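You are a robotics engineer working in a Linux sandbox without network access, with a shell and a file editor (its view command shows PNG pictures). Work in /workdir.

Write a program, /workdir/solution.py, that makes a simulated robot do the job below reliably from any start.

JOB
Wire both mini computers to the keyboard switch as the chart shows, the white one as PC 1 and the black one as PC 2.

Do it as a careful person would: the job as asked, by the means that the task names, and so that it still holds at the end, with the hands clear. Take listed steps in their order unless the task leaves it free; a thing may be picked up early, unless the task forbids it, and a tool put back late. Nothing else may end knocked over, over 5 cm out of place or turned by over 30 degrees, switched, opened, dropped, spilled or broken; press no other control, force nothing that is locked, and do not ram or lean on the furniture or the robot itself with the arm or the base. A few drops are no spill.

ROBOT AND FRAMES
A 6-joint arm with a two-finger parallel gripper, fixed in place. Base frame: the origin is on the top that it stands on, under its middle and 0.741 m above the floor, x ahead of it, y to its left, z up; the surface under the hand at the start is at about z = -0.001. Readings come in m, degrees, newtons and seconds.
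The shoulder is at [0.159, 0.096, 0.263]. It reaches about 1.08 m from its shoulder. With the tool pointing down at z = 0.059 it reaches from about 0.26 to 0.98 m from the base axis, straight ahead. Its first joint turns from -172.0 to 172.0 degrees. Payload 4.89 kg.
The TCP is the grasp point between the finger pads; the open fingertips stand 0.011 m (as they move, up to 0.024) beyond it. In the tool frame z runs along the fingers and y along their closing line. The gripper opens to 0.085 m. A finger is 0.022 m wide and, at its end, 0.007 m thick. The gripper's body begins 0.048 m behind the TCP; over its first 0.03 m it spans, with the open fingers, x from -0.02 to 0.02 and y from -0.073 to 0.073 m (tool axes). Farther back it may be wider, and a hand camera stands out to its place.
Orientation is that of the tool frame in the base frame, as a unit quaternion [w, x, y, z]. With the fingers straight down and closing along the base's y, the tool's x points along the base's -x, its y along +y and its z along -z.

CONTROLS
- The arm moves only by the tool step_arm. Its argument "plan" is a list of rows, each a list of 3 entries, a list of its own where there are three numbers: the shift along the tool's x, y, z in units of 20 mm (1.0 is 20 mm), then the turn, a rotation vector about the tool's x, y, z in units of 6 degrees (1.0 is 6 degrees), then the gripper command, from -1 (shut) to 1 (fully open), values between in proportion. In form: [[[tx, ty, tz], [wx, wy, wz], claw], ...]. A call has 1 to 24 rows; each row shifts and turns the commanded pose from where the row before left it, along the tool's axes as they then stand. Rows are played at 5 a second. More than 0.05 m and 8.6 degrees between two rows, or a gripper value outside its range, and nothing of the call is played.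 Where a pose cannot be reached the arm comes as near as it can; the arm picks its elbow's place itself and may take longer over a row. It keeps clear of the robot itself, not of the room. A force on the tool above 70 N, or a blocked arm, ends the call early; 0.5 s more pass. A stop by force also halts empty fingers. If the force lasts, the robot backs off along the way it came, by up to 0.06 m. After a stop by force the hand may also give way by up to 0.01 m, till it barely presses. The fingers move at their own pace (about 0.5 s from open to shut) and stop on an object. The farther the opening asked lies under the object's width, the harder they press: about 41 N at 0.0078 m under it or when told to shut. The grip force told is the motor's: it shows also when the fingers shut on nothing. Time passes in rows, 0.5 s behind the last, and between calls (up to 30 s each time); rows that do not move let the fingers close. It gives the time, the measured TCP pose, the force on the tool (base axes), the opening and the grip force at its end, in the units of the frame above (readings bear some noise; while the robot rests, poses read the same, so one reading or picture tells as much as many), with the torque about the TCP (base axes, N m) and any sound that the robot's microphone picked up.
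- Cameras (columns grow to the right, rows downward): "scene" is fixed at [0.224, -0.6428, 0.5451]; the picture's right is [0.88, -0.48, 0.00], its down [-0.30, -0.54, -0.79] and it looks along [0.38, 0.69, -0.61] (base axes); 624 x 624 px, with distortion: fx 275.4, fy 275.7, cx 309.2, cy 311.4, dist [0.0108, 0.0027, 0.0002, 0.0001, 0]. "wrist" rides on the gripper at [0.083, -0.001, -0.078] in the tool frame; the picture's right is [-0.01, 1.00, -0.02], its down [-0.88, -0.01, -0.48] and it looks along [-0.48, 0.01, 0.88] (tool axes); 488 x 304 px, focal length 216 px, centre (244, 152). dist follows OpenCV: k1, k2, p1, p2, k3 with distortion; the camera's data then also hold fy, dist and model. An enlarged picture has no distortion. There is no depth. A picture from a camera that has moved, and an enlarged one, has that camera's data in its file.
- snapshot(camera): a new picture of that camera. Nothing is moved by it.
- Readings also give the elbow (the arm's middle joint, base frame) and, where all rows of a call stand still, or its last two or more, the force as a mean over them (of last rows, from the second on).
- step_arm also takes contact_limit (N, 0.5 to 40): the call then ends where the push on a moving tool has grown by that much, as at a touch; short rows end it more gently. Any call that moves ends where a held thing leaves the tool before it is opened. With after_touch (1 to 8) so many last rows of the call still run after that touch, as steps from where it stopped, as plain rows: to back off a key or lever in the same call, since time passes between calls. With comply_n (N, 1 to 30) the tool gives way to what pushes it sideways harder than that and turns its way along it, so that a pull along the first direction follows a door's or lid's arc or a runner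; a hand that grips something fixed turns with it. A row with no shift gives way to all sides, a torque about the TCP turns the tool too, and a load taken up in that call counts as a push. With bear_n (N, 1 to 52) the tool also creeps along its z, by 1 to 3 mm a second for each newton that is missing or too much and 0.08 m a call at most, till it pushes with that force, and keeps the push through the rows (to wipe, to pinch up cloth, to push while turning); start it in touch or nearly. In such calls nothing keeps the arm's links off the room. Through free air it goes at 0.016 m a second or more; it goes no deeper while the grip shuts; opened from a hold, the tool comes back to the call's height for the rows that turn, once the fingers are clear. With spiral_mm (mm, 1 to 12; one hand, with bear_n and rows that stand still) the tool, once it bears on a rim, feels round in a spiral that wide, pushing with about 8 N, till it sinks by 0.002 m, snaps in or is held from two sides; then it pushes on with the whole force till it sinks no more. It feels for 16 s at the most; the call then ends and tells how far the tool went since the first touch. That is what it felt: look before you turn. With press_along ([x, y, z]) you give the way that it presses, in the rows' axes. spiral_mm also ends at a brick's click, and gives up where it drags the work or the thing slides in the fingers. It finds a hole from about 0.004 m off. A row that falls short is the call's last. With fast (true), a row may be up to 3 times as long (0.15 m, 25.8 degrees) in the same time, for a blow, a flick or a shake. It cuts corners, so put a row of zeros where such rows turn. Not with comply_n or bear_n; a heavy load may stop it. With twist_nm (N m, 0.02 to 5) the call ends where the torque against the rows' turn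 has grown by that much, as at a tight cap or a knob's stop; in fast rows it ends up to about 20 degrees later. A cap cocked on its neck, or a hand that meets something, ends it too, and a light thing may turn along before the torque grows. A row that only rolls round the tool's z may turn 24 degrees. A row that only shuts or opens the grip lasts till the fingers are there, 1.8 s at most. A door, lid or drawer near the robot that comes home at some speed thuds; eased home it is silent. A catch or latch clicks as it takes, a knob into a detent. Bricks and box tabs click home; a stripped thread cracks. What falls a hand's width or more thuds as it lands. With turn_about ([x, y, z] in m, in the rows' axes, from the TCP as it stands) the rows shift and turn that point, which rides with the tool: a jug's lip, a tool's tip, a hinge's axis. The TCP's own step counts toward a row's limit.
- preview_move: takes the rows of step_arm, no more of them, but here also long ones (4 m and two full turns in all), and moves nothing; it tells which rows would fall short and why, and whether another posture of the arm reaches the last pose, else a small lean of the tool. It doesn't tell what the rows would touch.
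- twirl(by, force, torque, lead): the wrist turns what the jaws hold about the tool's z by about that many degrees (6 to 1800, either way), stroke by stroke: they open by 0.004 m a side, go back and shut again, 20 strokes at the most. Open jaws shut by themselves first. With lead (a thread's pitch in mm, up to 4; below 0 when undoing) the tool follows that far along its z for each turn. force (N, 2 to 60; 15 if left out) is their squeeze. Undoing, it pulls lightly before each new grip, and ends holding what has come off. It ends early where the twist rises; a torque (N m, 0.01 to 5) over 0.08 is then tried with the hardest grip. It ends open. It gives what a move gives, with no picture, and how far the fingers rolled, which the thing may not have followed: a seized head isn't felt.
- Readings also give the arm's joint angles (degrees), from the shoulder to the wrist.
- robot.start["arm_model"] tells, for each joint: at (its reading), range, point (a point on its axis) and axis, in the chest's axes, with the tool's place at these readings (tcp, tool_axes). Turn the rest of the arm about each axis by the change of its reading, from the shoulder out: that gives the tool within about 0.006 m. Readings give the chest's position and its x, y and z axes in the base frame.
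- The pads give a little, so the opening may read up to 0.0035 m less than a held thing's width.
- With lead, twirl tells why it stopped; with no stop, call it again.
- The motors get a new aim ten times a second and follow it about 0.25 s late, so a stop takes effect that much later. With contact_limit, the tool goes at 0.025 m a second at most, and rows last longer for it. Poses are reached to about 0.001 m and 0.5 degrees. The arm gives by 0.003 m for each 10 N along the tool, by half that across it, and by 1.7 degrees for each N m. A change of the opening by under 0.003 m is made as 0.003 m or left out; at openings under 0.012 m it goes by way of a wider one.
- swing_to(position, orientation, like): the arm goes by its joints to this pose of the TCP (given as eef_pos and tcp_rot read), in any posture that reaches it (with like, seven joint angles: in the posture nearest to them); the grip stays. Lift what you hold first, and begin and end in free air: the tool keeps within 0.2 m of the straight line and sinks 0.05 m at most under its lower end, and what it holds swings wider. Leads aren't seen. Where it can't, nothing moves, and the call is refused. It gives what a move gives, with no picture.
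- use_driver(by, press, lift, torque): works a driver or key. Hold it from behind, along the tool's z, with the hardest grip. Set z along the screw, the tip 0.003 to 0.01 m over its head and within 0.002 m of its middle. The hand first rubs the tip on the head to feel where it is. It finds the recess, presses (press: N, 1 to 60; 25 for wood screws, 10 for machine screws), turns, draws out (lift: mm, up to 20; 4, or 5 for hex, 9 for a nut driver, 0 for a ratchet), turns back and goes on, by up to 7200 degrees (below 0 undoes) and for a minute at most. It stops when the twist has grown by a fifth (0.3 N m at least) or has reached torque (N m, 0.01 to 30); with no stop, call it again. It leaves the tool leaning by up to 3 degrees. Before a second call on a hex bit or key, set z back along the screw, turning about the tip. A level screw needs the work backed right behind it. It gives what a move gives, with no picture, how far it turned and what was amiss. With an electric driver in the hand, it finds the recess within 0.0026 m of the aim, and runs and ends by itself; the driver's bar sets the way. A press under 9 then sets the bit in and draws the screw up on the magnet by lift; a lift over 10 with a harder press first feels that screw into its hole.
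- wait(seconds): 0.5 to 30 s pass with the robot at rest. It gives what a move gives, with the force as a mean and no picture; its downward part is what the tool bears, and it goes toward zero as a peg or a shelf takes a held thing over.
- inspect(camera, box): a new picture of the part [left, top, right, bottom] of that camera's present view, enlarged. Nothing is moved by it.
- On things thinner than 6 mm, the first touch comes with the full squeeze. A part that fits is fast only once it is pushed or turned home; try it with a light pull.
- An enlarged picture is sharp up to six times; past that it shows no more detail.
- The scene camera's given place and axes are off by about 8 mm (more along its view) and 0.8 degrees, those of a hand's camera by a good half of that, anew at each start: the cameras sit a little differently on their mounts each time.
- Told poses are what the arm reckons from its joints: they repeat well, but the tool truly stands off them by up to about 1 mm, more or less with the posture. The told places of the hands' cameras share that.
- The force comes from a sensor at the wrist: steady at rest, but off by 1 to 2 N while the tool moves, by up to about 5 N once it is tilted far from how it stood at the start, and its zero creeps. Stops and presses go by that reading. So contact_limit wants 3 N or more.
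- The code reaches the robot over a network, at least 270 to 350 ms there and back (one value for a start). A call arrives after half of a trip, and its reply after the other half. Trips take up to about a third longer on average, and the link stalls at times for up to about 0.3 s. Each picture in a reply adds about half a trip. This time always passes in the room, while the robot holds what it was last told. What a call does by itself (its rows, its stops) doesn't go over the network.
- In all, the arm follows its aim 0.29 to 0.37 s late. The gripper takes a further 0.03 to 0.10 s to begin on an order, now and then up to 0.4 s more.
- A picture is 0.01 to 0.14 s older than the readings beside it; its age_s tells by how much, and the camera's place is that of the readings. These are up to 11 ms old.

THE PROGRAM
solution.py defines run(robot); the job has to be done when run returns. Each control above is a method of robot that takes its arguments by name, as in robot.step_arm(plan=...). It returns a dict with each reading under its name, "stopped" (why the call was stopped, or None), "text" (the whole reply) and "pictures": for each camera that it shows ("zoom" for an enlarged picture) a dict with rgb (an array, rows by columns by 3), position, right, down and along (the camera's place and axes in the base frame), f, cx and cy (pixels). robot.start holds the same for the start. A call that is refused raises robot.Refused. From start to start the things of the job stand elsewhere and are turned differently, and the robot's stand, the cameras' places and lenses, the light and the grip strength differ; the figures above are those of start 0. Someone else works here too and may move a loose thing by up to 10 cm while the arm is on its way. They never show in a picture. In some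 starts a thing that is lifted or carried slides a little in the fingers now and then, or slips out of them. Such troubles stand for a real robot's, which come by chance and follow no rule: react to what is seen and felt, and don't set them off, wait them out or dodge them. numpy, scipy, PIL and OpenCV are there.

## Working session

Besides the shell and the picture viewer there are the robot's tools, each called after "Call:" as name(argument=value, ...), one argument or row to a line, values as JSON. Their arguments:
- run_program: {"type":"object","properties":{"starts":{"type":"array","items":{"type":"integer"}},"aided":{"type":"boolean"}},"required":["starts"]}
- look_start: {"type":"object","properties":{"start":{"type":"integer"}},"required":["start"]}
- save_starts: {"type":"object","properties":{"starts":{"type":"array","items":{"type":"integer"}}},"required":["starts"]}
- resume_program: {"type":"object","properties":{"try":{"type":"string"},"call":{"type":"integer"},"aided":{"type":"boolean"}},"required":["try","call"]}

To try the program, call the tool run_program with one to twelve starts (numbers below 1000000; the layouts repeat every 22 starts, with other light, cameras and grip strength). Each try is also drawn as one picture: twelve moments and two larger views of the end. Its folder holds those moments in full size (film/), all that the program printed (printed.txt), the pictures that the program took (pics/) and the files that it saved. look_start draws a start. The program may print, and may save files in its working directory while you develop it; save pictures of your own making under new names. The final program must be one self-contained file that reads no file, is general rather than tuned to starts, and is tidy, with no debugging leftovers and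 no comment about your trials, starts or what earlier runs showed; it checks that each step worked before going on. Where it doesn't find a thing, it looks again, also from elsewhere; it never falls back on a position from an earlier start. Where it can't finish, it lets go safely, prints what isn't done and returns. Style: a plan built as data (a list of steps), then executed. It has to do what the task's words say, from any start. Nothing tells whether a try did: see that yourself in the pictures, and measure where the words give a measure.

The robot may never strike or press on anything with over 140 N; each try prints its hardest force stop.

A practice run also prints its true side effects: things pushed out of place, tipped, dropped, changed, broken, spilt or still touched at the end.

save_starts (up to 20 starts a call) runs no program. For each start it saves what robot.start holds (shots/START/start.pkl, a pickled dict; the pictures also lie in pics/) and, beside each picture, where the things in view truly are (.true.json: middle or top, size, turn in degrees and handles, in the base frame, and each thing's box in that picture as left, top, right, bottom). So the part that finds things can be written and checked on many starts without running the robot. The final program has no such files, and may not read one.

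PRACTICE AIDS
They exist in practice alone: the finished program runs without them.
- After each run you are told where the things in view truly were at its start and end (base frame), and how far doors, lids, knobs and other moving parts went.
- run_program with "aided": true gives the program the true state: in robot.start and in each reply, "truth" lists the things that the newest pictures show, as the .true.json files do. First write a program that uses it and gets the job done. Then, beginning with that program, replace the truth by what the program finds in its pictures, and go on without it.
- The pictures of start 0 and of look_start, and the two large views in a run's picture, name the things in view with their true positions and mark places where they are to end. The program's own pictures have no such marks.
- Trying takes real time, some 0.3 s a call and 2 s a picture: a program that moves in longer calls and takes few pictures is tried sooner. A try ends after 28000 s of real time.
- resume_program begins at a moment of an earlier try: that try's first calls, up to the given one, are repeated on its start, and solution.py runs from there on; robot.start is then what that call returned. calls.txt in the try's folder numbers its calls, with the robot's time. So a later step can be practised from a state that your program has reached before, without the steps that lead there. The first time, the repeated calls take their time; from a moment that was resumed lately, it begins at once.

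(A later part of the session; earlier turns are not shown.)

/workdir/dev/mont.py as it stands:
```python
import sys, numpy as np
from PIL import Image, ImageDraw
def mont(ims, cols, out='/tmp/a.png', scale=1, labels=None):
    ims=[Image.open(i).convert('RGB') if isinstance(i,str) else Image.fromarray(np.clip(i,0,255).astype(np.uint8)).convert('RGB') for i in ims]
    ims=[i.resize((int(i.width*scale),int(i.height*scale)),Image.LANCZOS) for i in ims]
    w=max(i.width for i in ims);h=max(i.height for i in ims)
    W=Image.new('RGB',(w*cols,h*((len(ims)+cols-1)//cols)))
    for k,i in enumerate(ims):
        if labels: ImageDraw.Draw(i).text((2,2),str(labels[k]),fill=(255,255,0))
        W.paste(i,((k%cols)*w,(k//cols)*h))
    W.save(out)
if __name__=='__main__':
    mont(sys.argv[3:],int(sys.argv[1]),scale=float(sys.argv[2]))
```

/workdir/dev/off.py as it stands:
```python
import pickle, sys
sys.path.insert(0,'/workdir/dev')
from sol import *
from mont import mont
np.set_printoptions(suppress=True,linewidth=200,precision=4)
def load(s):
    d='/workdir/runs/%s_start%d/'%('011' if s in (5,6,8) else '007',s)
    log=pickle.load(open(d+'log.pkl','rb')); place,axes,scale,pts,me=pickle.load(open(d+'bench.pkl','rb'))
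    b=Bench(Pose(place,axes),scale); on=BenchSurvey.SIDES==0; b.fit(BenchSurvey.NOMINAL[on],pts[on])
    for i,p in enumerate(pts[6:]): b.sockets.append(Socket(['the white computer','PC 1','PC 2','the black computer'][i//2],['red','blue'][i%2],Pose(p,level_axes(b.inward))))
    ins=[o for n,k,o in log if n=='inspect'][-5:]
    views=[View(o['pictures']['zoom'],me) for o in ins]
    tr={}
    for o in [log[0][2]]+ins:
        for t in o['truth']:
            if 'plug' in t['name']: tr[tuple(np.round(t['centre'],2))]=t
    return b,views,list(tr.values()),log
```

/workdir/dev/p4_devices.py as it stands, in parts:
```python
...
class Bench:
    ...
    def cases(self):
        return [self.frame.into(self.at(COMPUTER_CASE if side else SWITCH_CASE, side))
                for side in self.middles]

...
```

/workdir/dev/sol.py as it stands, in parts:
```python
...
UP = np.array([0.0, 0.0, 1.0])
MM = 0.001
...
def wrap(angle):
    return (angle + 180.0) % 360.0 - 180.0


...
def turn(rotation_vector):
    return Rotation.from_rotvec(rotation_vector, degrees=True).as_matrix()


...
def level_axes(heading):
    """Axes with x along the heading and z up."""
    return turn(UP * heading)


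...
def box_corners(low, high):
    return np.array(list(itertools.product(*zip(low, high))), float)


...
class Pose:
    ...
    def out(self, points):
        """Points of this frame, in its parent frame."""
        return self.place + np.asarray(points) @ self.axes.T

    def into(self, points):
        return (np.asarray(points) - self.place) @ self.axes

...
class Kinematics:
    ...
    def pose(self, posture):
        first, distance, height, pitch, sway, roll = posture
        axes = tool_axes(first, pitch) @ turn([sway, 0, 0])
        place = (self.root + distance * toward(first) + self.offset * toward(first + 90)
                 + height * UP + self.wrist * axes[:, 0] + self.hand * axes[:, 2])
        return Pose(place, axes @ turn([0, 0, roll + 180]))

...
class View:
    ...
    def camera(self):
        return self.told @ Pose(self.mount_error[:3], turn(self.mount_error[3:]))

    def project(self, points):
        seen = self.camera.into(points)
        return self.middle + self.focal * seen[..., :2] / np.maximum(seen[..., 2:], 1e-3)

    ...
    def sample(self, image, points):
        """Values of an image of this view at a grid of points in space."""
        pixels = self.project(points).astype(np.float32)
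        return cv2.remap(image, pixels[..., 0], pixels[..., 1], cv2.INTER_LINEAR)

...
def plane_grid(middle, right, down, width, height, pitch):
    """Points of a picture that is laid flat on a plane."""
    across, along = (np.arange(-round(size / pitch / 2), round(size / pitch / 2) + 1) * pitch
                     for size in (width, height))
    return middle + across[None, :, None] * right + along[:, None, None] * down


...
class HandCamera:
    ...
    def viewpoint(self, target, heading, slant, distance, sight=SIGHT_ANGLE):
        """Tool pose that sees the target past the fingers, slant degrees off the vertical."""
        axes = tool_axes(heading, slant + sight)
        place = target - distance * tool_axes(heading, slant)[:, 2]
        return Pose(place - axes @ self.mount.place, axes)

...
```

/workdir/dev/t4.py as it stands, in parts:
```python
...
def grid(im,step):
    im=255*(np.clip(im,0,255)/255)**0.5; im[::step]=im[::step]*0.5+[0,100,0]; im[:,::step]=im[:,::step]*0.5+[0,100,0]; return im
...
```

View /tmp/a.png

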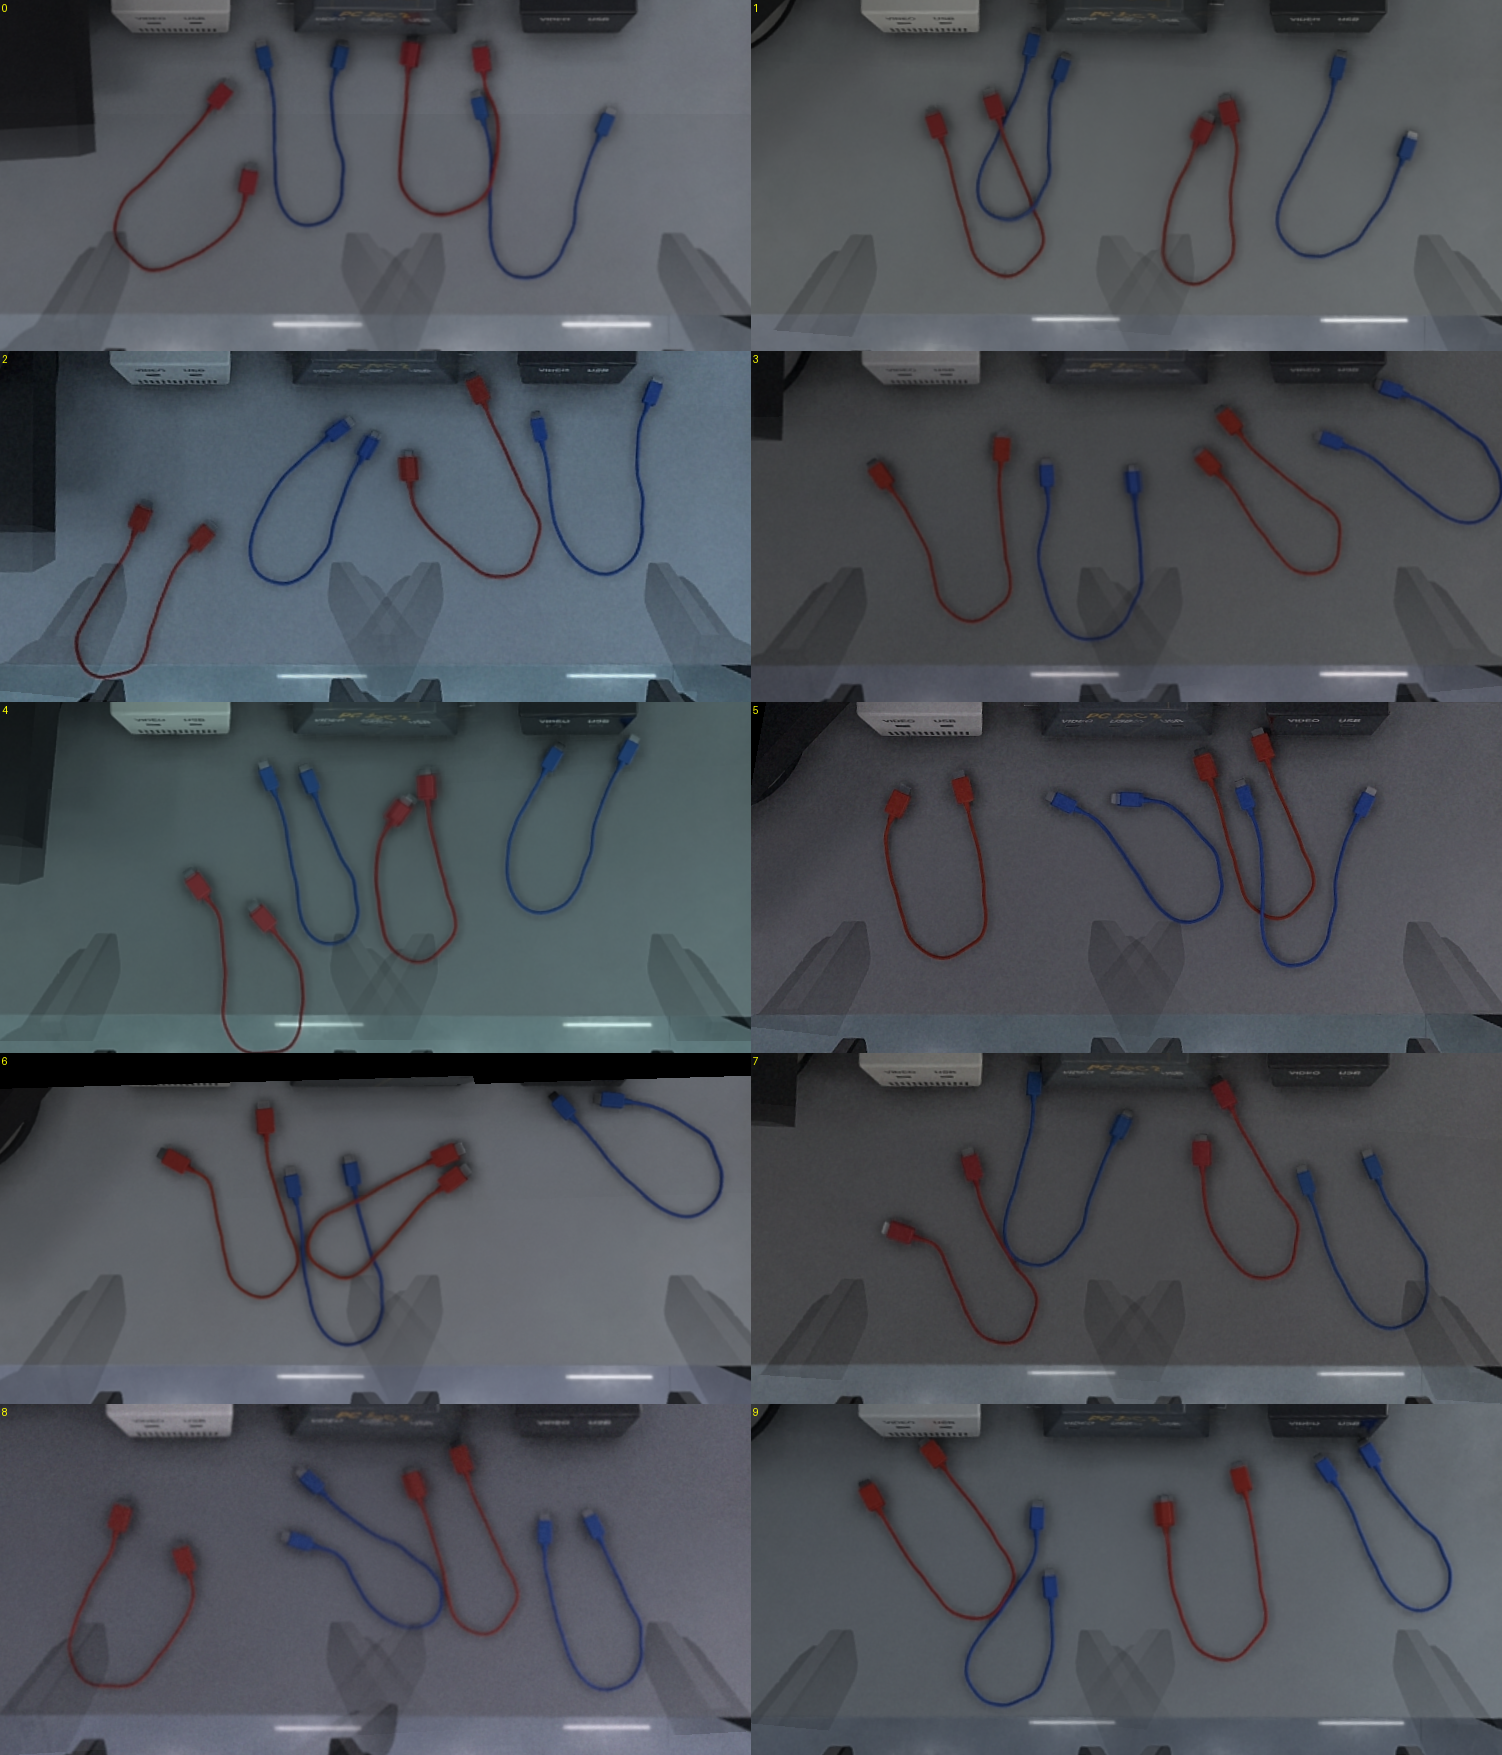

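```bash
cd /workdir; cat runs/008_start0/out.txt runs/009_start0/out.txt runs/010_start0/out.txt | cut -c1-420; tail -4 runs/007_start0/out.txt
```

```text
(True, ' 6.4/3 5.7/5 4.2/9 4.2/12 1.8/11 -1.2/11*', array([-11.,  -0.,  -2.]), 0.0195)
{'dy': 1.2} pull 15 (True, ' 6.8/6 5.4/9 4.7/11 2.9/11 2.5/16 0.2/15 -1.1/20*', array([-20.,  -2.,   0.]), 0.0195) (array([-13.,  -0.,   1.]), -3.0, 89, [0.031, 0.043])
{'dy': 2} pull 16 (False, ' 6.6/6 6.4/12 6.2/18 5.6/24 5.5/27 5.3/33 5.2/38', array([-38.,   4.,  -4.]), 0.0195) (array([-23.,   1.,   2.]), -2.0, 87, [0.031, 0.045])
    again True 
{'dz': 1.5} pull 18 (False, ' 6.2/9 6.1/14 5.9/20 5.7/26 5.6/32 5.4/36 4.3/40', array([-40.,   6.,  -3.]), 0.0195) (array([-22.,  -1.,   5.]), -3.0, 85, [0.034, 0.049])
    again False  3.7/5 2.7/9 2.4/15 2.3/18 1.0/21 0.8/28 0.6/31 0.3/38 -1.7/37 -2.8/41
(True, ' 6.9/4 5.7/7 4.7/10 3.4/11 2.1/12 1.9/18 -0.7/18*', array([-18.,   2.,  -1.]), 0.0195)
{'roll': 5} pull 18 (False, ' 6.0/6 5.6/8 5.6/16 5.5/19 5.4/25 5.3/32', array([-32.,   3.,  -0.]), 0.0195) (array([-20.,  -1.,   1.]), -3.0, 88, [0.03, 0.044])
    again True 
{'roll': 8} pull 16 (False, ' 6.4/10 6.3/14 6.1/20', array([-20.,   2.,  -1.]), 0.0195) (array([-20.,  -1.,   1.]), -3.0, 89, [0.03, 0.044])
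    again True 
{'yaw': 5} pull 16 (True, ' 5.6/10 4.1/12 3.8/18 1.6/15 1.0/21 0.8/25 0.3/29*', array([-29.,   7., -10.]), 0.0195) (array([-14.,  -3.,   2.]), 2.0, 87, [0.031, 0.044])
{'yaw': 9} pull 16 (False, ' 4.4/8 2.7/10 1.8/13 1.6/17 0.2/20 -0.1/27 -0.1/33', array([-33.,  10.,   0.]), 0.0195) (array([-17.,  -4.,   2.]), 7.0, 86, [0.031, 0.045])
    again True 
{'pitch': 5} pull 18 (False, ' 3.3/9 2.5/15 2.4/18 2.2/25 2.0/29 1.6/33', array([-33.,   8.,  -4.]), 0.0195) (array([-19.,  -1.,   5.]), -3.0, 79, [0.031, 0.051])
    again False  3.9/10 2.0/12 0.9/13 0.7/20 0.5/23 -0.8/27 -1.0/33
park (True, ' 8.1/1,0.4,6.4 6.3/3,3.2,13.8 4.6/2,2.3,-0.3 4.1/6,-4.3,-9.1 2.3/8,2.1,6.8 0.4/8,-0.3,3.2*', array([-0. ,  0.3,  2.1]), 0.0195)
diag (array([-14.,  -1.,   1.]), -2.0, 88, [0.031, 0.043], 0.0224) [-2.4 -0.4  0.7]
10 (array([-31.,   0.,   1.]), -2.0, 88, [0.031, 0.043], 0.0224)
white 0.0335847153930531 (array([-55.,  -0.,  -0.]), -2.0, 88, [0.03, 0.043], 0.0224)
(False, ' 8.2/1,-0.1,-0.3 7.0/1,0.9,3.5 5.2/1,0.0,2.9 4.0/5,-4.5,13.0 3.8/10,-0.3,0.2 3.3/16,0.5,-1.8 2.8/19,3.1,-2.4 2.3/23,2.6,-5.0 0.9/24,1.7,-2.1 0.7/31,1.5,0.0', array([-0. ,  0.5,  0.8]), 0.0224) (array([-15.,  -1.,   2.]), 0.0, 84, [0.031, 0.046], 0.0224)
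{'dz': 1.2} (True, ' 8.2/0,1.4,9.7 6.7/2,-2.2,-8.0 5.8/4,2.0,9.0 5.4/10,-1.6,-1.7 2.7/9,-1.7,-2.5 2.6/14,0.5,-2.1 -0.1/13,0.6,0.2*', array([ 0. , -0.1,  0.5]), 0.0195) (array([-13.,  -0.,   1.]), -3.0, 88, [0.031, 0.043], 0.0195)
{'dz': -1.2} (True, ' 8.4/1,-0.3,6.9 6.5/5,-7.8,-9.1 6.1/6,-1.0,0.2 4.9/8,6.7,13.0 2.2/9,0.1,0.4 2.1/14,-0.4,-0.2 -0.2/14,0.5,0.7*', array([ 0. , -0.2,  1.2]), 0.0195) (array([-14.,  -1.,  -0.]), -3.0, 92, [0.029, 0.042], 0.0195)
{'dy': -1.6} (True, ' 8.0/1,-1.0,-0.2 7.5/5,0.3,0.1 6.0/7,2.7,2.7 5.4/11,3.5,-0.1 2.3/10,2.0,2.2 2.1/14,0.5,-0.2 -0.5/13,0.2,0.0*', array([-0. ,  0.8,  0.5]), 0.0195) (array([-13.,  -0.,  -0.]), -3.0, 91, [0.03, 0.042], 0.0195)
{'dy': 2.5, 'dz': 1} {'stopped': 'stopped in row 3: it sank and bears again, or is held from two sides; the commanded pose is now the measured one', 'time': 218.9, 'eef_pos': [0.4931, -0.1172, 0.0569], 'tcp_rot': [0.053, 0.724, 0.685, -0.055], 'force': [-1.3, -1.5, 0.5], 'mean force': [-0.31, -11.24, 1.15], 'moment': [0.1, -0.08, -0.01], 'opening': 0.0195, 'gripper_force': 40.8, "joints allow a turn about the tool's 
    again (True, ' 7.8/-0,0.0,-2.8 6.9/3,0.5,-2.8 5.6/6,-0.1,-1.4 5.0/10,-1.3,-1.5 3.1/11,-0.2,-1.5 3.0/15,0.3,-1.8 -0.9/10,0.1,1.1*', array([ 0. , -0.1, -1.1]), 0.0195)
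{'dz': -2.5} {'stopped': 'stopped in row 3: it sank and bears again, or is held from two sides; the commanded pose is now the measured one', 'time': 276.6, 'eef_pos': [0.4928, -0.1161, 0.0547], 'tcp_rot': [0.037, 0.726, 0.686, -0.025], 'force': [-0.9, -1.3, 1.0], 'mean force': [-0.28, -10.1, 1.62], 'moment': [0.1, -0.02, 0.01], 'opening': 0.0195, 'gripper_force': 40.7, "joints allow a turn about the tool's z of": [11
    again (True, ' 8.3/-0,0.0,-0.4 6.6/2,-0.3,-0.3 5.3/2,0.6,-0.2 4.4/10,-1.5,0.2 2.7/10,-0.7,-0.2 2.6/15,1.3,-0.5 -1.2/9,-1.1,-0.4*', array([ 0. , -0.2, -0.2]), 0.0195)
cord (array([ 1.,  0., 40.]), -28.0, 90, [0.039, 0.049], 0.0067)
0  10:no-87 15:no-66 20:no-44 25:no-22 30:no-4 35:no-5 40:no-11 45:no-12 50:no-12 55:no-13 60:no-13 65:no-13 70:no-13
4  10:alt-71 15:alt-51 20:no-31 25:no-10 30:no0 35:no-1 40:no-6 45:no-8 50:no-9 55:no-9 60:no-10 65:no-11 70:no-11
8  10:alt-54 15:no-35 20:no-17 25:OK3 30:OK6 35:OK4 40:no-0 45:no-4 50:no-5 55:no-6 60:no-7 65:no-8 70:no-9
15  10:no-23 15:no-7 20:OK7 25:OK8 30:OK9 35:OK10 40:OK10 45:OK6 50:OK3 55:no1 60:no-1 65:no-3 70:no-5
```

```bash
cd /workdir/dev; python3 - <<'E'
from off import *
ims=[]
for r in ('009','010'):
    log=pickle.load(open('../runs/%s_start0/log.pkl'%r,'rb'))
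    z=[o['pictures']['zoom']['rgb'] for n,k,o in log if n=='inspect']
    print(len(z)); ims+=z[:6]
mont(ims,3,scale=0.9)
for n,k,o in log[40:44]: print(n,{a:b for a,b in o.items() if a not in('truth','pictures','text')})
print([o for n,k,o in log if o.get('truth')][-1]['truth'][:3])
E
```

```text
5
10
step_arm {'stopped': None, 'time': 71.3, 'eef_pos': [0.2128, -0.1074, 0.0503], 'tcp_rot': [-0.289, 0.723, 0.625, -0.04], 'force': [3.5, -4.5, 12.3], 'mean force': [0.82, -4.74, 5.9], 'moment': [0.29, 0.0, -0.05], 'opening': 0.0224, 'gripper_force': 41.0, 'joint angles': [-62.3, 12.3, 0.0, 150.3, 130.5, 101.6, 39.3], 'elbow': [0.1081, -0.0771, 0.6781], "joints allow a turn about the tool's z of": [130.0, -210.0], 'chest position': [0.0, -0.0, 0.263], 'chest axes': [[1.0, 0.0, 0.0001], [0.0, 1.0, 0.0], [-0.0001, 0.0, 1.0]]}
step_arm {'stopped': None, 'time': 73.5, 'eef_pos': [0.2129, -0.1072, 0.0506], 'tcp_rot': [-0.286, 0.724, 0.626, -0.043], 'force': [-1.0, -9.7, -0.5], 'mean force': [-0.98, -9.81, -0.67], 'moment': [-0.11, -0.03, 0.06], 'opening': 0.0224, 'gripper_force': 41.2, 'joint angles': [-62.0, 12.0, 0.0, 150.5, 130.8, 101.8, 39.6], 'elbow': [0.1079, -0.0749, 0.6792], "joints allow a turn about the tool's z of": [130.0, -210.0], 'chest position': [0.0, -0.0, 0.263], 'chest axes': [[1.0, 0.0, 0.0], [0.0, 1.0, 0.0], [0.0, 0.0, 1.0]]}
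step_arm {'stopped': None, 'time': 75.5, 'eef_pos': [0.2128, -0.1067, 0.0505], 'tcp_rot': [-0.284, 0.725, 0.626, -0.046], 'force': [-2.1, -15.9, -2.5], 'mean force': [-2.31, -15.32, -2.44], 'moment': [-0.16, 0.08, 0.09], 'opening': 0.0224, 'gripper_force': 41.1, 'joint angles': [-61.8, 11.9, 0.0, 150.7, 131.0, 101.9, 39.9], 'elbow': [0.1078, -0.0741, 0.6791], "joints allow a turn about the tool's z of": [130.0, -210.0], 'chest position': [0.0, -0.0, 0.263], 'chest axes': [[1.0, 0.0, 0.0], [0.0, 1.0, 0.0], [0.0, 0.0, 1.0]]}
step_arm {'stopped': None, 'time': 77.6, 'eef_pos': [0.2129, -0.1062, 0.0505], 'tcp_rot': [-0.284, 0.724, 0.627, -0.047], 'force': [-4.8, -18.0, -3.1], 'mean force': [-4.63, -18.39, -3.25], 'moment': [-0.25, -0.04, 0.21], 'opening': 0.0224, 'gripper_force': 40.4, 'joint angles': [-61.6, 11.9, 0.0, 150.7, 131.2, 101.9, 39.9], 'elbow': [0.1079, -0.073, 0.6791], "joints allow a turn about the tool's z of": [130.0, -210.0], 'chest position': [0.0, -0.0, 0.263], 'chest axes': [[1.0, 0.0, 0.0], [0.0, 1.0, 0.0], [0.0, 0.0, 1.0]]}
[{'name': 'red video lead', 'centre': [0.19, -0.221, 0.011], 'corners': [[0.172, -0.295, 0.002], [0.249, -0.167, 0.004], [0.206, -0.121, 0.039], [0.139, -0.274, 0.001]], 'top_z': 0.039}, {'name': 'red video plug', 'centre': [0.267, -0.155, 0.005], 'size': [0.02, 0.011, 0.046], 'yaw': -56.0, 'tilt': 90, 'foot_top_z': [-0.001, 0.01]}, {'name': 'red video plug', 'centre': [0.207, -0.1, 0.038], 'size': [0.02, 0.011, 0.046], 'yaw': -1.0, 'tilt': 86, 'foot_top_z': [0.031, 0.045]}]
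```

View /tmp/a.png

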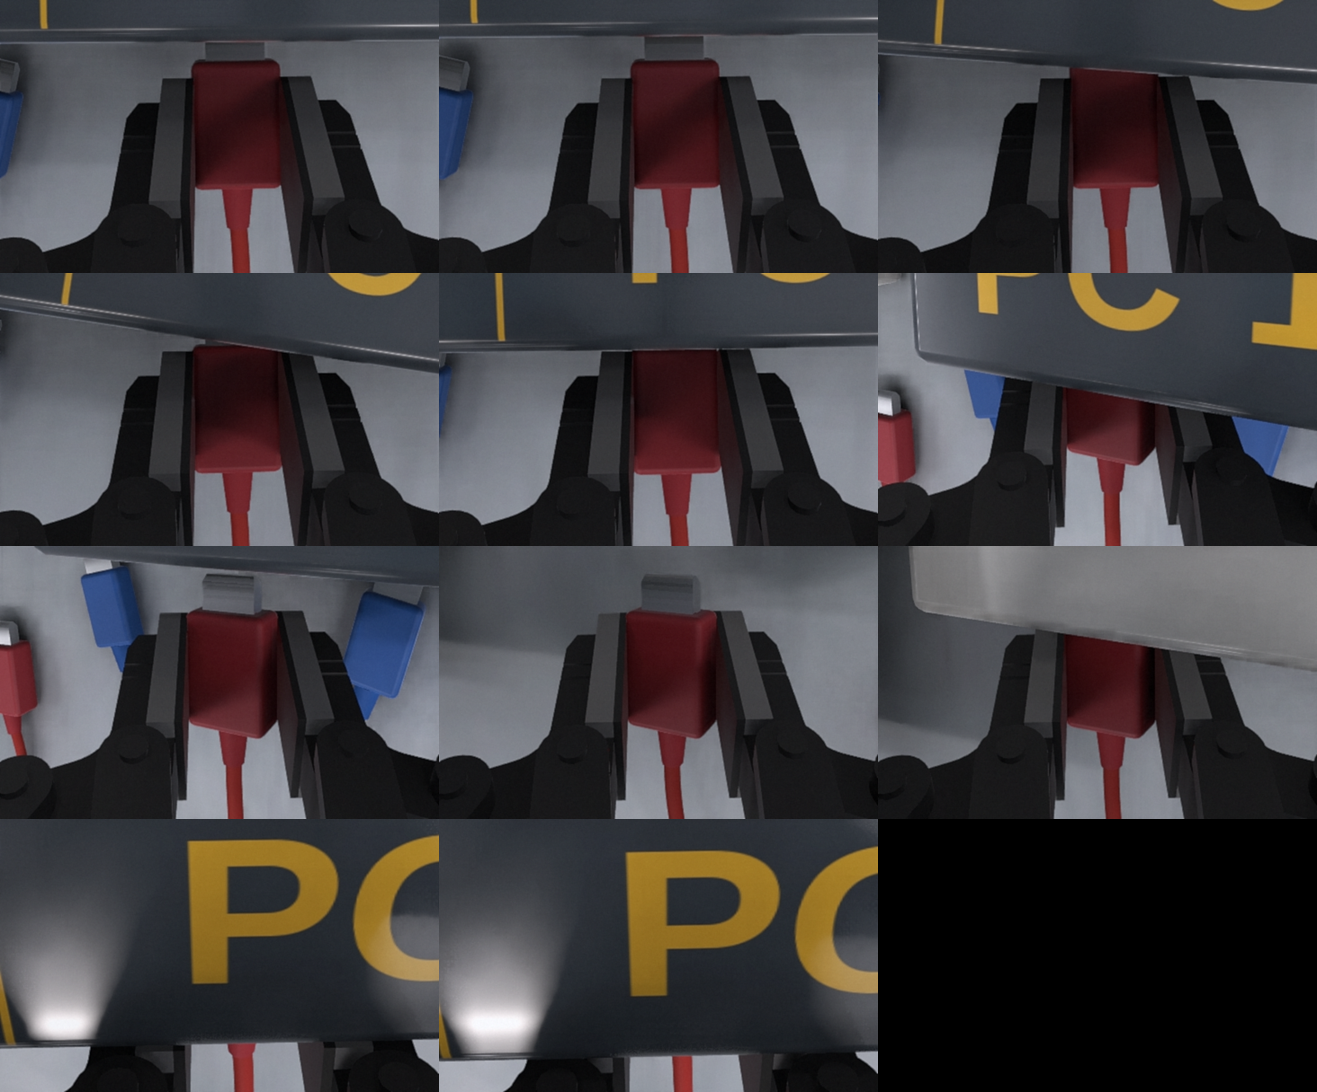

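```bash
cd /workdir/dev; cat > p5_leads.py <<'E'
# ------------------------------------------------------------------- leads
# A plug's frame lies in the middle of its body, with x toward its metal tongue.

PLUG_BODIES = {"red": (30, 21, 12), "blue": (28, 17, 10)}
PLUG_ROUNDING = 1.5
TONGUE = 0.0085
SLEEVE = 0.01
CORD_LENGTH = 0.4
CORD_STEP = 0.008
LEAD_AREA = ((-0.5, -0.38, 0), (0.55, 0.04, 0))
OVERVIEWS = ((0.02, 0, 0.55), (-0.1, 15, 0.55), (0.15, -12, 0.55), (0.02, 25, 0.6))


@dataclass(eq=False)
class Plug:
    colour: str
    size: np.ndarray
    pose: Pose
    socket: Socket = None
    mate: "Plug" = None
    cord: np.ndarray = None

    @classmethod
    def seated(cls, bench, socket):
        size = np.array(PLUG_BODIES[socket.colour]) * bench.scale * MM
        return cls(socket.colour, size, Pose(socket.pose.out((-size[0] / 2, 0, 0)), socket.pose.axes),
                   socket)

    @property
    def tail(self):
        return self.pose.out((-self.size[0] / 2 - SLEEVE, 0, 0))

    @property
    def on_edge(self):
        return abs(self.pose.axes[2, 1]) > 0.7

    def surroundings(self, margin):
        return self.pose.out(box_corners(-self.size / 2 - margin, self.size / 2 + margin) * (1, 1, 0))


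def strips(back, front, near, far):
    """Points on two level strips that mirror each other about the x axis."""
    along, across = (np.linspace(a, b, int(abs(b - a) / (2 * MM)) + 2)
                     for a, b in ((back, front), (near, far)))
    return np.array(list(itertools.product(along, np.append(across, -across), [0.0])))


class TableMap:
    """The leads' colours, from 0 to 1, laid flat from pictures taken at one viewpoint."""

    def __init__(self, bench, views, area, pitch):
        self.bench, self.pitch, self.eye = bench, pitch, views[0].camera.place
        low, high = np.array(area)
        right, inward, _ = bench.frame.axes.T
        middle = bench.frame.out((low + high) / 2 * (1, 1, 0) + UP * 5 * MM)
        self.grid = plane_grid(middle, right, inward, *(high - low)[:2], pitch)
        self.frame = Pose(self.grid[0, 0], bench.frame.axes)
        self.layers = {}
        for colour in PLUG_BODIES:
            layer = np.max([view.sample(lead_tint(view, bench, colour), self.grid) for view in views], 0)
            layer = cv2.GaussianBlur(layer, (0, 0), 0.6)
            full = max(cv2.blur(layer, (round(9 * MM / pitch),) * 2).max(), 0.15)
            self.layers[colour] = np.clip((layer / full - 0.15) / 0.45, 0, 1)

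    def level(self, colour, points):
        cells = np.moveaxis(self.frame.into(points)[..., 1::-1], -1, 0) / self.pitch
        return ndimage.map_coordinates(self.layers[colour], cells, order=1)

    def flattened(self, points):
        """Where points above the table appear in the map."""
        rays = points - self.eye
        return self.eye + rays * (self.frame.place[2] - self.eye[2]) / rays[..., 2:]

    def loose_plugs(self, colour, seated):
        """The plugs that lie on the table, flat or on edge, the plainest first."""
        size = np.array(PLUG_BODIES[colour]) * self.bench.scale * MM
        solid = cv2.blur(self.layers[colour], (round(10 * MM / self.pitch) | 1,) * 2)
        places = self.grid[solid > 0.6]
        for plug in seated:
            places = places[np.linalg.norm(places - self.flattened(plug.pose.place), axis=1) > 0.014]
        end, choices, scores = size[0] / 2, [], []
        for heading, roll in itertools.product(range(0, 360, 8), (0, 90)):
            side = size[2 if roll else 1] / 2
            parts = ((strips(-end + MM, end - MM, MM, side - MM), 1.0),
                     (strips(-end, end, side + 2 * MM, side + 3 * MM), -0.6),
                     (strips(end + 2 * MM, end + 6 * MM, MM, side / 2), -0.5),
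                     (strips(-end - 14 * MM, -end - 2 * MM, 0, MM), 0.4),
                     (strips(-end - 12 * MM, -end - 4 * MM, 6 * MM, 7 * MM), -0.3))
            scores.append(sum(weight * self.level(colour, places[:, None] + points @ level_axes(heading).T).mean(1)
                              for points, weight in parts) - (0.15 if roll else 0))
            choices.append((level_axes(heading) @ turn([roll, 0, 0]), size[1 if roll else 2] / 2))
        scores, plugs = np.array(scores), []
        while scores.size and scores.max() > 0.7:
            choice, index = np.unravel_index(scores.argmax(), scores.shape)
            axes, height = choices[choice]
            plugs.append(Plug(colour, size, Pose(np.append(places[index, :2], self.bench.table + height), axes)))
            plugs[-1].score = scores.max()
            scores[:, np.linalg.norm(places - places[index], axis=1) < 0.015] = 0
        return plugs

    def trace(self, plug, others):
        """Follows the cord from a plug; gives each other plug the cost and path of reaching it."""
        bends = np.radians([-28, -15, -6, 0, 6, 15, 28])
        paths = self.flattened(plug.tail)[None, None]
        angles, costs = np.radians([plug.pose.heading + 180]), np.zeros(1)
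        arrivals = {other: (np.inf, paths[0]) for other in others}
        for count in range(1, int(1.3 * CORD_LENGTH / CORD_STEP)):
            parents = np.repeat(np.arange(len(costs)), len(bends))
            angles = (angles[:, None] + bends).ravel()
            ways = np.column_stack([np.cos(angles), np.sin(angles), np.zeros(len(angles))])
            places = paths[parents, -1] + ways * CORD_STEP
            costs = (costs[:, None] + 2 * bends ** 2).ravel() + 1 - self.level(plug.colour, places)
            order = np.argsort(costs)
            cells = np.round(np.column_stack([places[:, :2] / 0.004, angles / 0.3]))[order]
            kept = order[np.sort(np.unique(cells, axis=0, return_index=True)[1])[:400]]
            paths = np.concatenate([paths[parents[kept]], places[kept, None]], axis=1)
            angles, costs, ways = angles[kept], costs[kept], ways[kept]
            for other in others:
                totals = (costs + np.linalg.norm(paths[:, -1] - self.flattened(other.tail), axis=1) / 0.005
                          + 3 * (1 - ways @ other.pose.axes[:, 0])
                          + ((count * CORD_STEP - CORD_LENGTH) / 0.05) ** 2)
                if totals.min() < arrivals[other][0]:
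                    arrivals[other] = totals.min(), paths[totals.argmin()]
        return arrivals

    def pair_up(self, plugs):
        """Tells each of four plugs of a colour its mate and the course of its cord."""
        ways = {plug: self.trace(plug, [other for other in plugs if other is not plug]) for plug in plugs}
        a, b, c, d = min(itertools.permutations(plugs),
                         key=lambda order: sum(ways[p][q][0] for p, q in zip(order, order[::-1])))
        for plug, mate in ((a, d), (b, c), (c, b), (d, a)):
            plug.mate, plug.cord = mate, ways[plug][mate][1]
            plug.costs = sorted(round(w[0], 1) for w in ways[plug].values())


def lead_tint(view, bench, colour):
    """The view's tint without the cases, whose glossy fronts mirror the plugs."""
    tint = view.tint(colour)
    for case in bench.cases():
        corners = view.project(bench.frame.out(box_corners(*case)))
        cv2.fillConvexPoly(tint, cv2.convexHull(np.int32(np.clip(corners, -2e4, 2e4))), 0)
    return tint


E
cat p1_base.py p2_arm.py p3_camera.py p4_devices.py p5_leads.py > sol.py
cat > t6.py <<'E'
from off import *
import time
ims=[]
for s in range(10):
    b,v,tr,_=load(s); t0=time.time()
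    m=TableMap(b,v[-1:],LEAD_AREA,1.5*MM)
    im=np.dstack([m.layers['red'],m.layers['blue']*0.5,m.layers['blue']])*255; im=np.ascontiguousarray(im)
    line=''
    for c in PLUG_BODIES:
        ps=m.loose_plugs(c,[])
        if len(ps)>=4: m.pair_up(ps[:4])
        for p in ps:
            t=min(tr,key=lambda t:np.linalg.norm(t['centre']-p.pose.place))
            line+=' %s%.2f/%.0f/%.0f%s'%(c[0],p.score,np.linalg.norm(t['centre']-p.pose.place)*1000,wrap(t['yaw']+90-p.pose.heading),'E'*int(p.on_edge))
            if p.cord is not None:
                cv2.polylines(im,[np.int32(m.frame.into(p.cord)[:,:2]/m.pitch)],False,(0,255,0)); line+='(%d %.0f %.0f)'%(len(p.cord),*p.costs[:2])
    print(s,line,round(time.time()-t0,1)); ims.append(im[::-1])
mont(ims,2)
E
python3 t6.py
```

```text
0  r1.21/2/-2(52 32 68) r1.18/2/-2(52 32 58) r1.15/1/4(50 34 77) r1.14/2/-1(51 34 78) r0.80/13/-162 r0.76/13/-154 r0.73/15/156 r0.72/15/151 b1.21/1/-4(51 36 60) b1.21/2/-2(51 40 82) b1.21/1/2(51 36 66) b1.15/3/0(52 40 75) b0.81/14/-164 b0.79/14/162 b0.79/13/-162 b0.74/12/-160 3.1
1  r1.24/1/2(51 36 69) r1.18/3/-3(51 37 80) r1.16/3/-2(51 37 74) r1.16/1/1(51 36 61) r0.77/15/-158 r0.76/12/-155 r0.76/15/-159 r0.75/12/-154 b1.25/4/2(51 35 88) b1.24/1/1(51 29 91) b1.22/1/-3(51 28 97) b1.18/5/3(52 34 82) b0.83/14/161 b0.82/12/162 b0.79/15/165 b0.77/13/163 3.0
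2  r1.19/1/1(50 24 88) r1.17/2/-2(51 26 101) r1.15/2/2(51 26 81) r1.06/2/-5(50 24 74) r0.79/13/-162 r0.76/14/154 r0.71/15/155 r0.70/15/-151 b1.26/1/-3(51 10 52) b1.25/2/-3(51 10 57) b1.22/1/-1(51 5 71) b1.22/1/-2(51 5 49) b0.83/14/-163 b0.82/15/-163 b0.81/15/-161 b0.81/16/158 3.2
3  r1.18/2/2(51 33 88) r1.16/1/-1(50 32 86) r1.14/1/4(51 33 82) r1.13/1/0(51 33 79) r0.77/15/-160 r0.77/14/-158 r0.74/15/-156 r0.72/15/159 b1.21/1/3(51 29 96) b1.19/2/0(51 29 82) b1.16/1/3(50 22 88) b1.11/2/5(50 22 70) b0.80/14/163 b0.78/15/160 b0.75/16/163 b0.71/18/165 3.0
4  r1.22/1/0(51 24 63) r1.21/3/4(51 22 43) r1.19/3/-5(51 22 52) r1.19/2/-5(51 24 58) r0.81/13/-156 r0.78/15/155 r0.76/14/155 r0.74/15/152 b1.28/2/-3(51 13 60) b1.27/3/-2(51 14 72) b1.22/5/0(52 19 75) b1.21/4/4(52 18 60) b0.87/12/-160 b0.87/13/-162 b0.87/14/-163 b0.82/11/-164 3.3
5  r1.17/2/0(51 6 76) r1.14/1/-3(51 3 74) r1.08/2/0(51 5 61) r1.02/5/5(51 3 61) r0.80/13/-160 r0.79/16/157 r0.76/14/-152 r0.74/14/-155 b1.28/1/-3(51 3 31) b1.28/2/-2(51 4 15) b1.26/1/3(51 4 25) b1.25/1/1(51 4 49) b0.85/14/-157 b0.85/17/-162 b0.84/15/165 b0.84/15/-159 3.6
6  r1.26/1/-2(12 27 32) r1.24/3/-2(51 38 38) r1.20/2/-4(51 28 31) r1.20/2/-2(51 28 44) r0.85/13/158 r0.80/14/158 r0.76/14/-156 r0.76/14/158 b1.27/1/-3(51 36 83) b1.24/1/-3(51 36 93) b1.19/2/3(51 25 85) b1.18/1/-2(51 26 77) b0.80/14/-163 b0.80/15/-163 b0.78/15/163 b0.75/15/-154 3.2
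7  r1.25/2/-1(51 14 74) r1.20/2/-3(51 17 61) r1.18/1/-3(51 16 70) r1.12/1/1(51 14 67) r0.86/14/157 r0.80/13/159 r0.80/15/157 r0.76/14/-151 b1.26/2/-3(51 16 85) b1.24/1/0(51 12 72) b1.20/1/-4(51 16 65) b1.15/2/-3(51 11 58) b0.88/15/164 b0.87/14/165 b0.77/16/-160 b0.75/14/157 3.4
8  r1.20/3/0(51 33 92) r1.17/4/0(52 33 85) r1.14/1/0(51 27 97) r0.96/5/4(51 27 84) r0.79/12/-160 r0.78/15/152 r0.78/11/160 r0.73/16/-156 b1.17/1/-2(51 36 46) b1.15/1/4(51 35 50) b1.14/3/4(51 37 95) b1.14/2/-1(51 37 86) b0.81/15/164 b0.81/16/-162 b0.76/12/-164 b0.71/14/-161 3.5
9  r1.21/2/3(51 29 99) r1.16/4/-3(51 30 82) r1.12/3/3(52 27 62) r1.05/4/-6(52 27 55) r0.85/11/154 r0.81/13/155 r0.78/13/-157 r0.77/11/-155 b1.22/2/-4(51 25 98) b1.19/2/2(51 25 98) b1.14/2/0(51 24 103) b1.10/3/-4(51 25 96) b0.82/13/162 b0.80/13/-164 b0.74/14/160 b0.73/14/164 3.2
```

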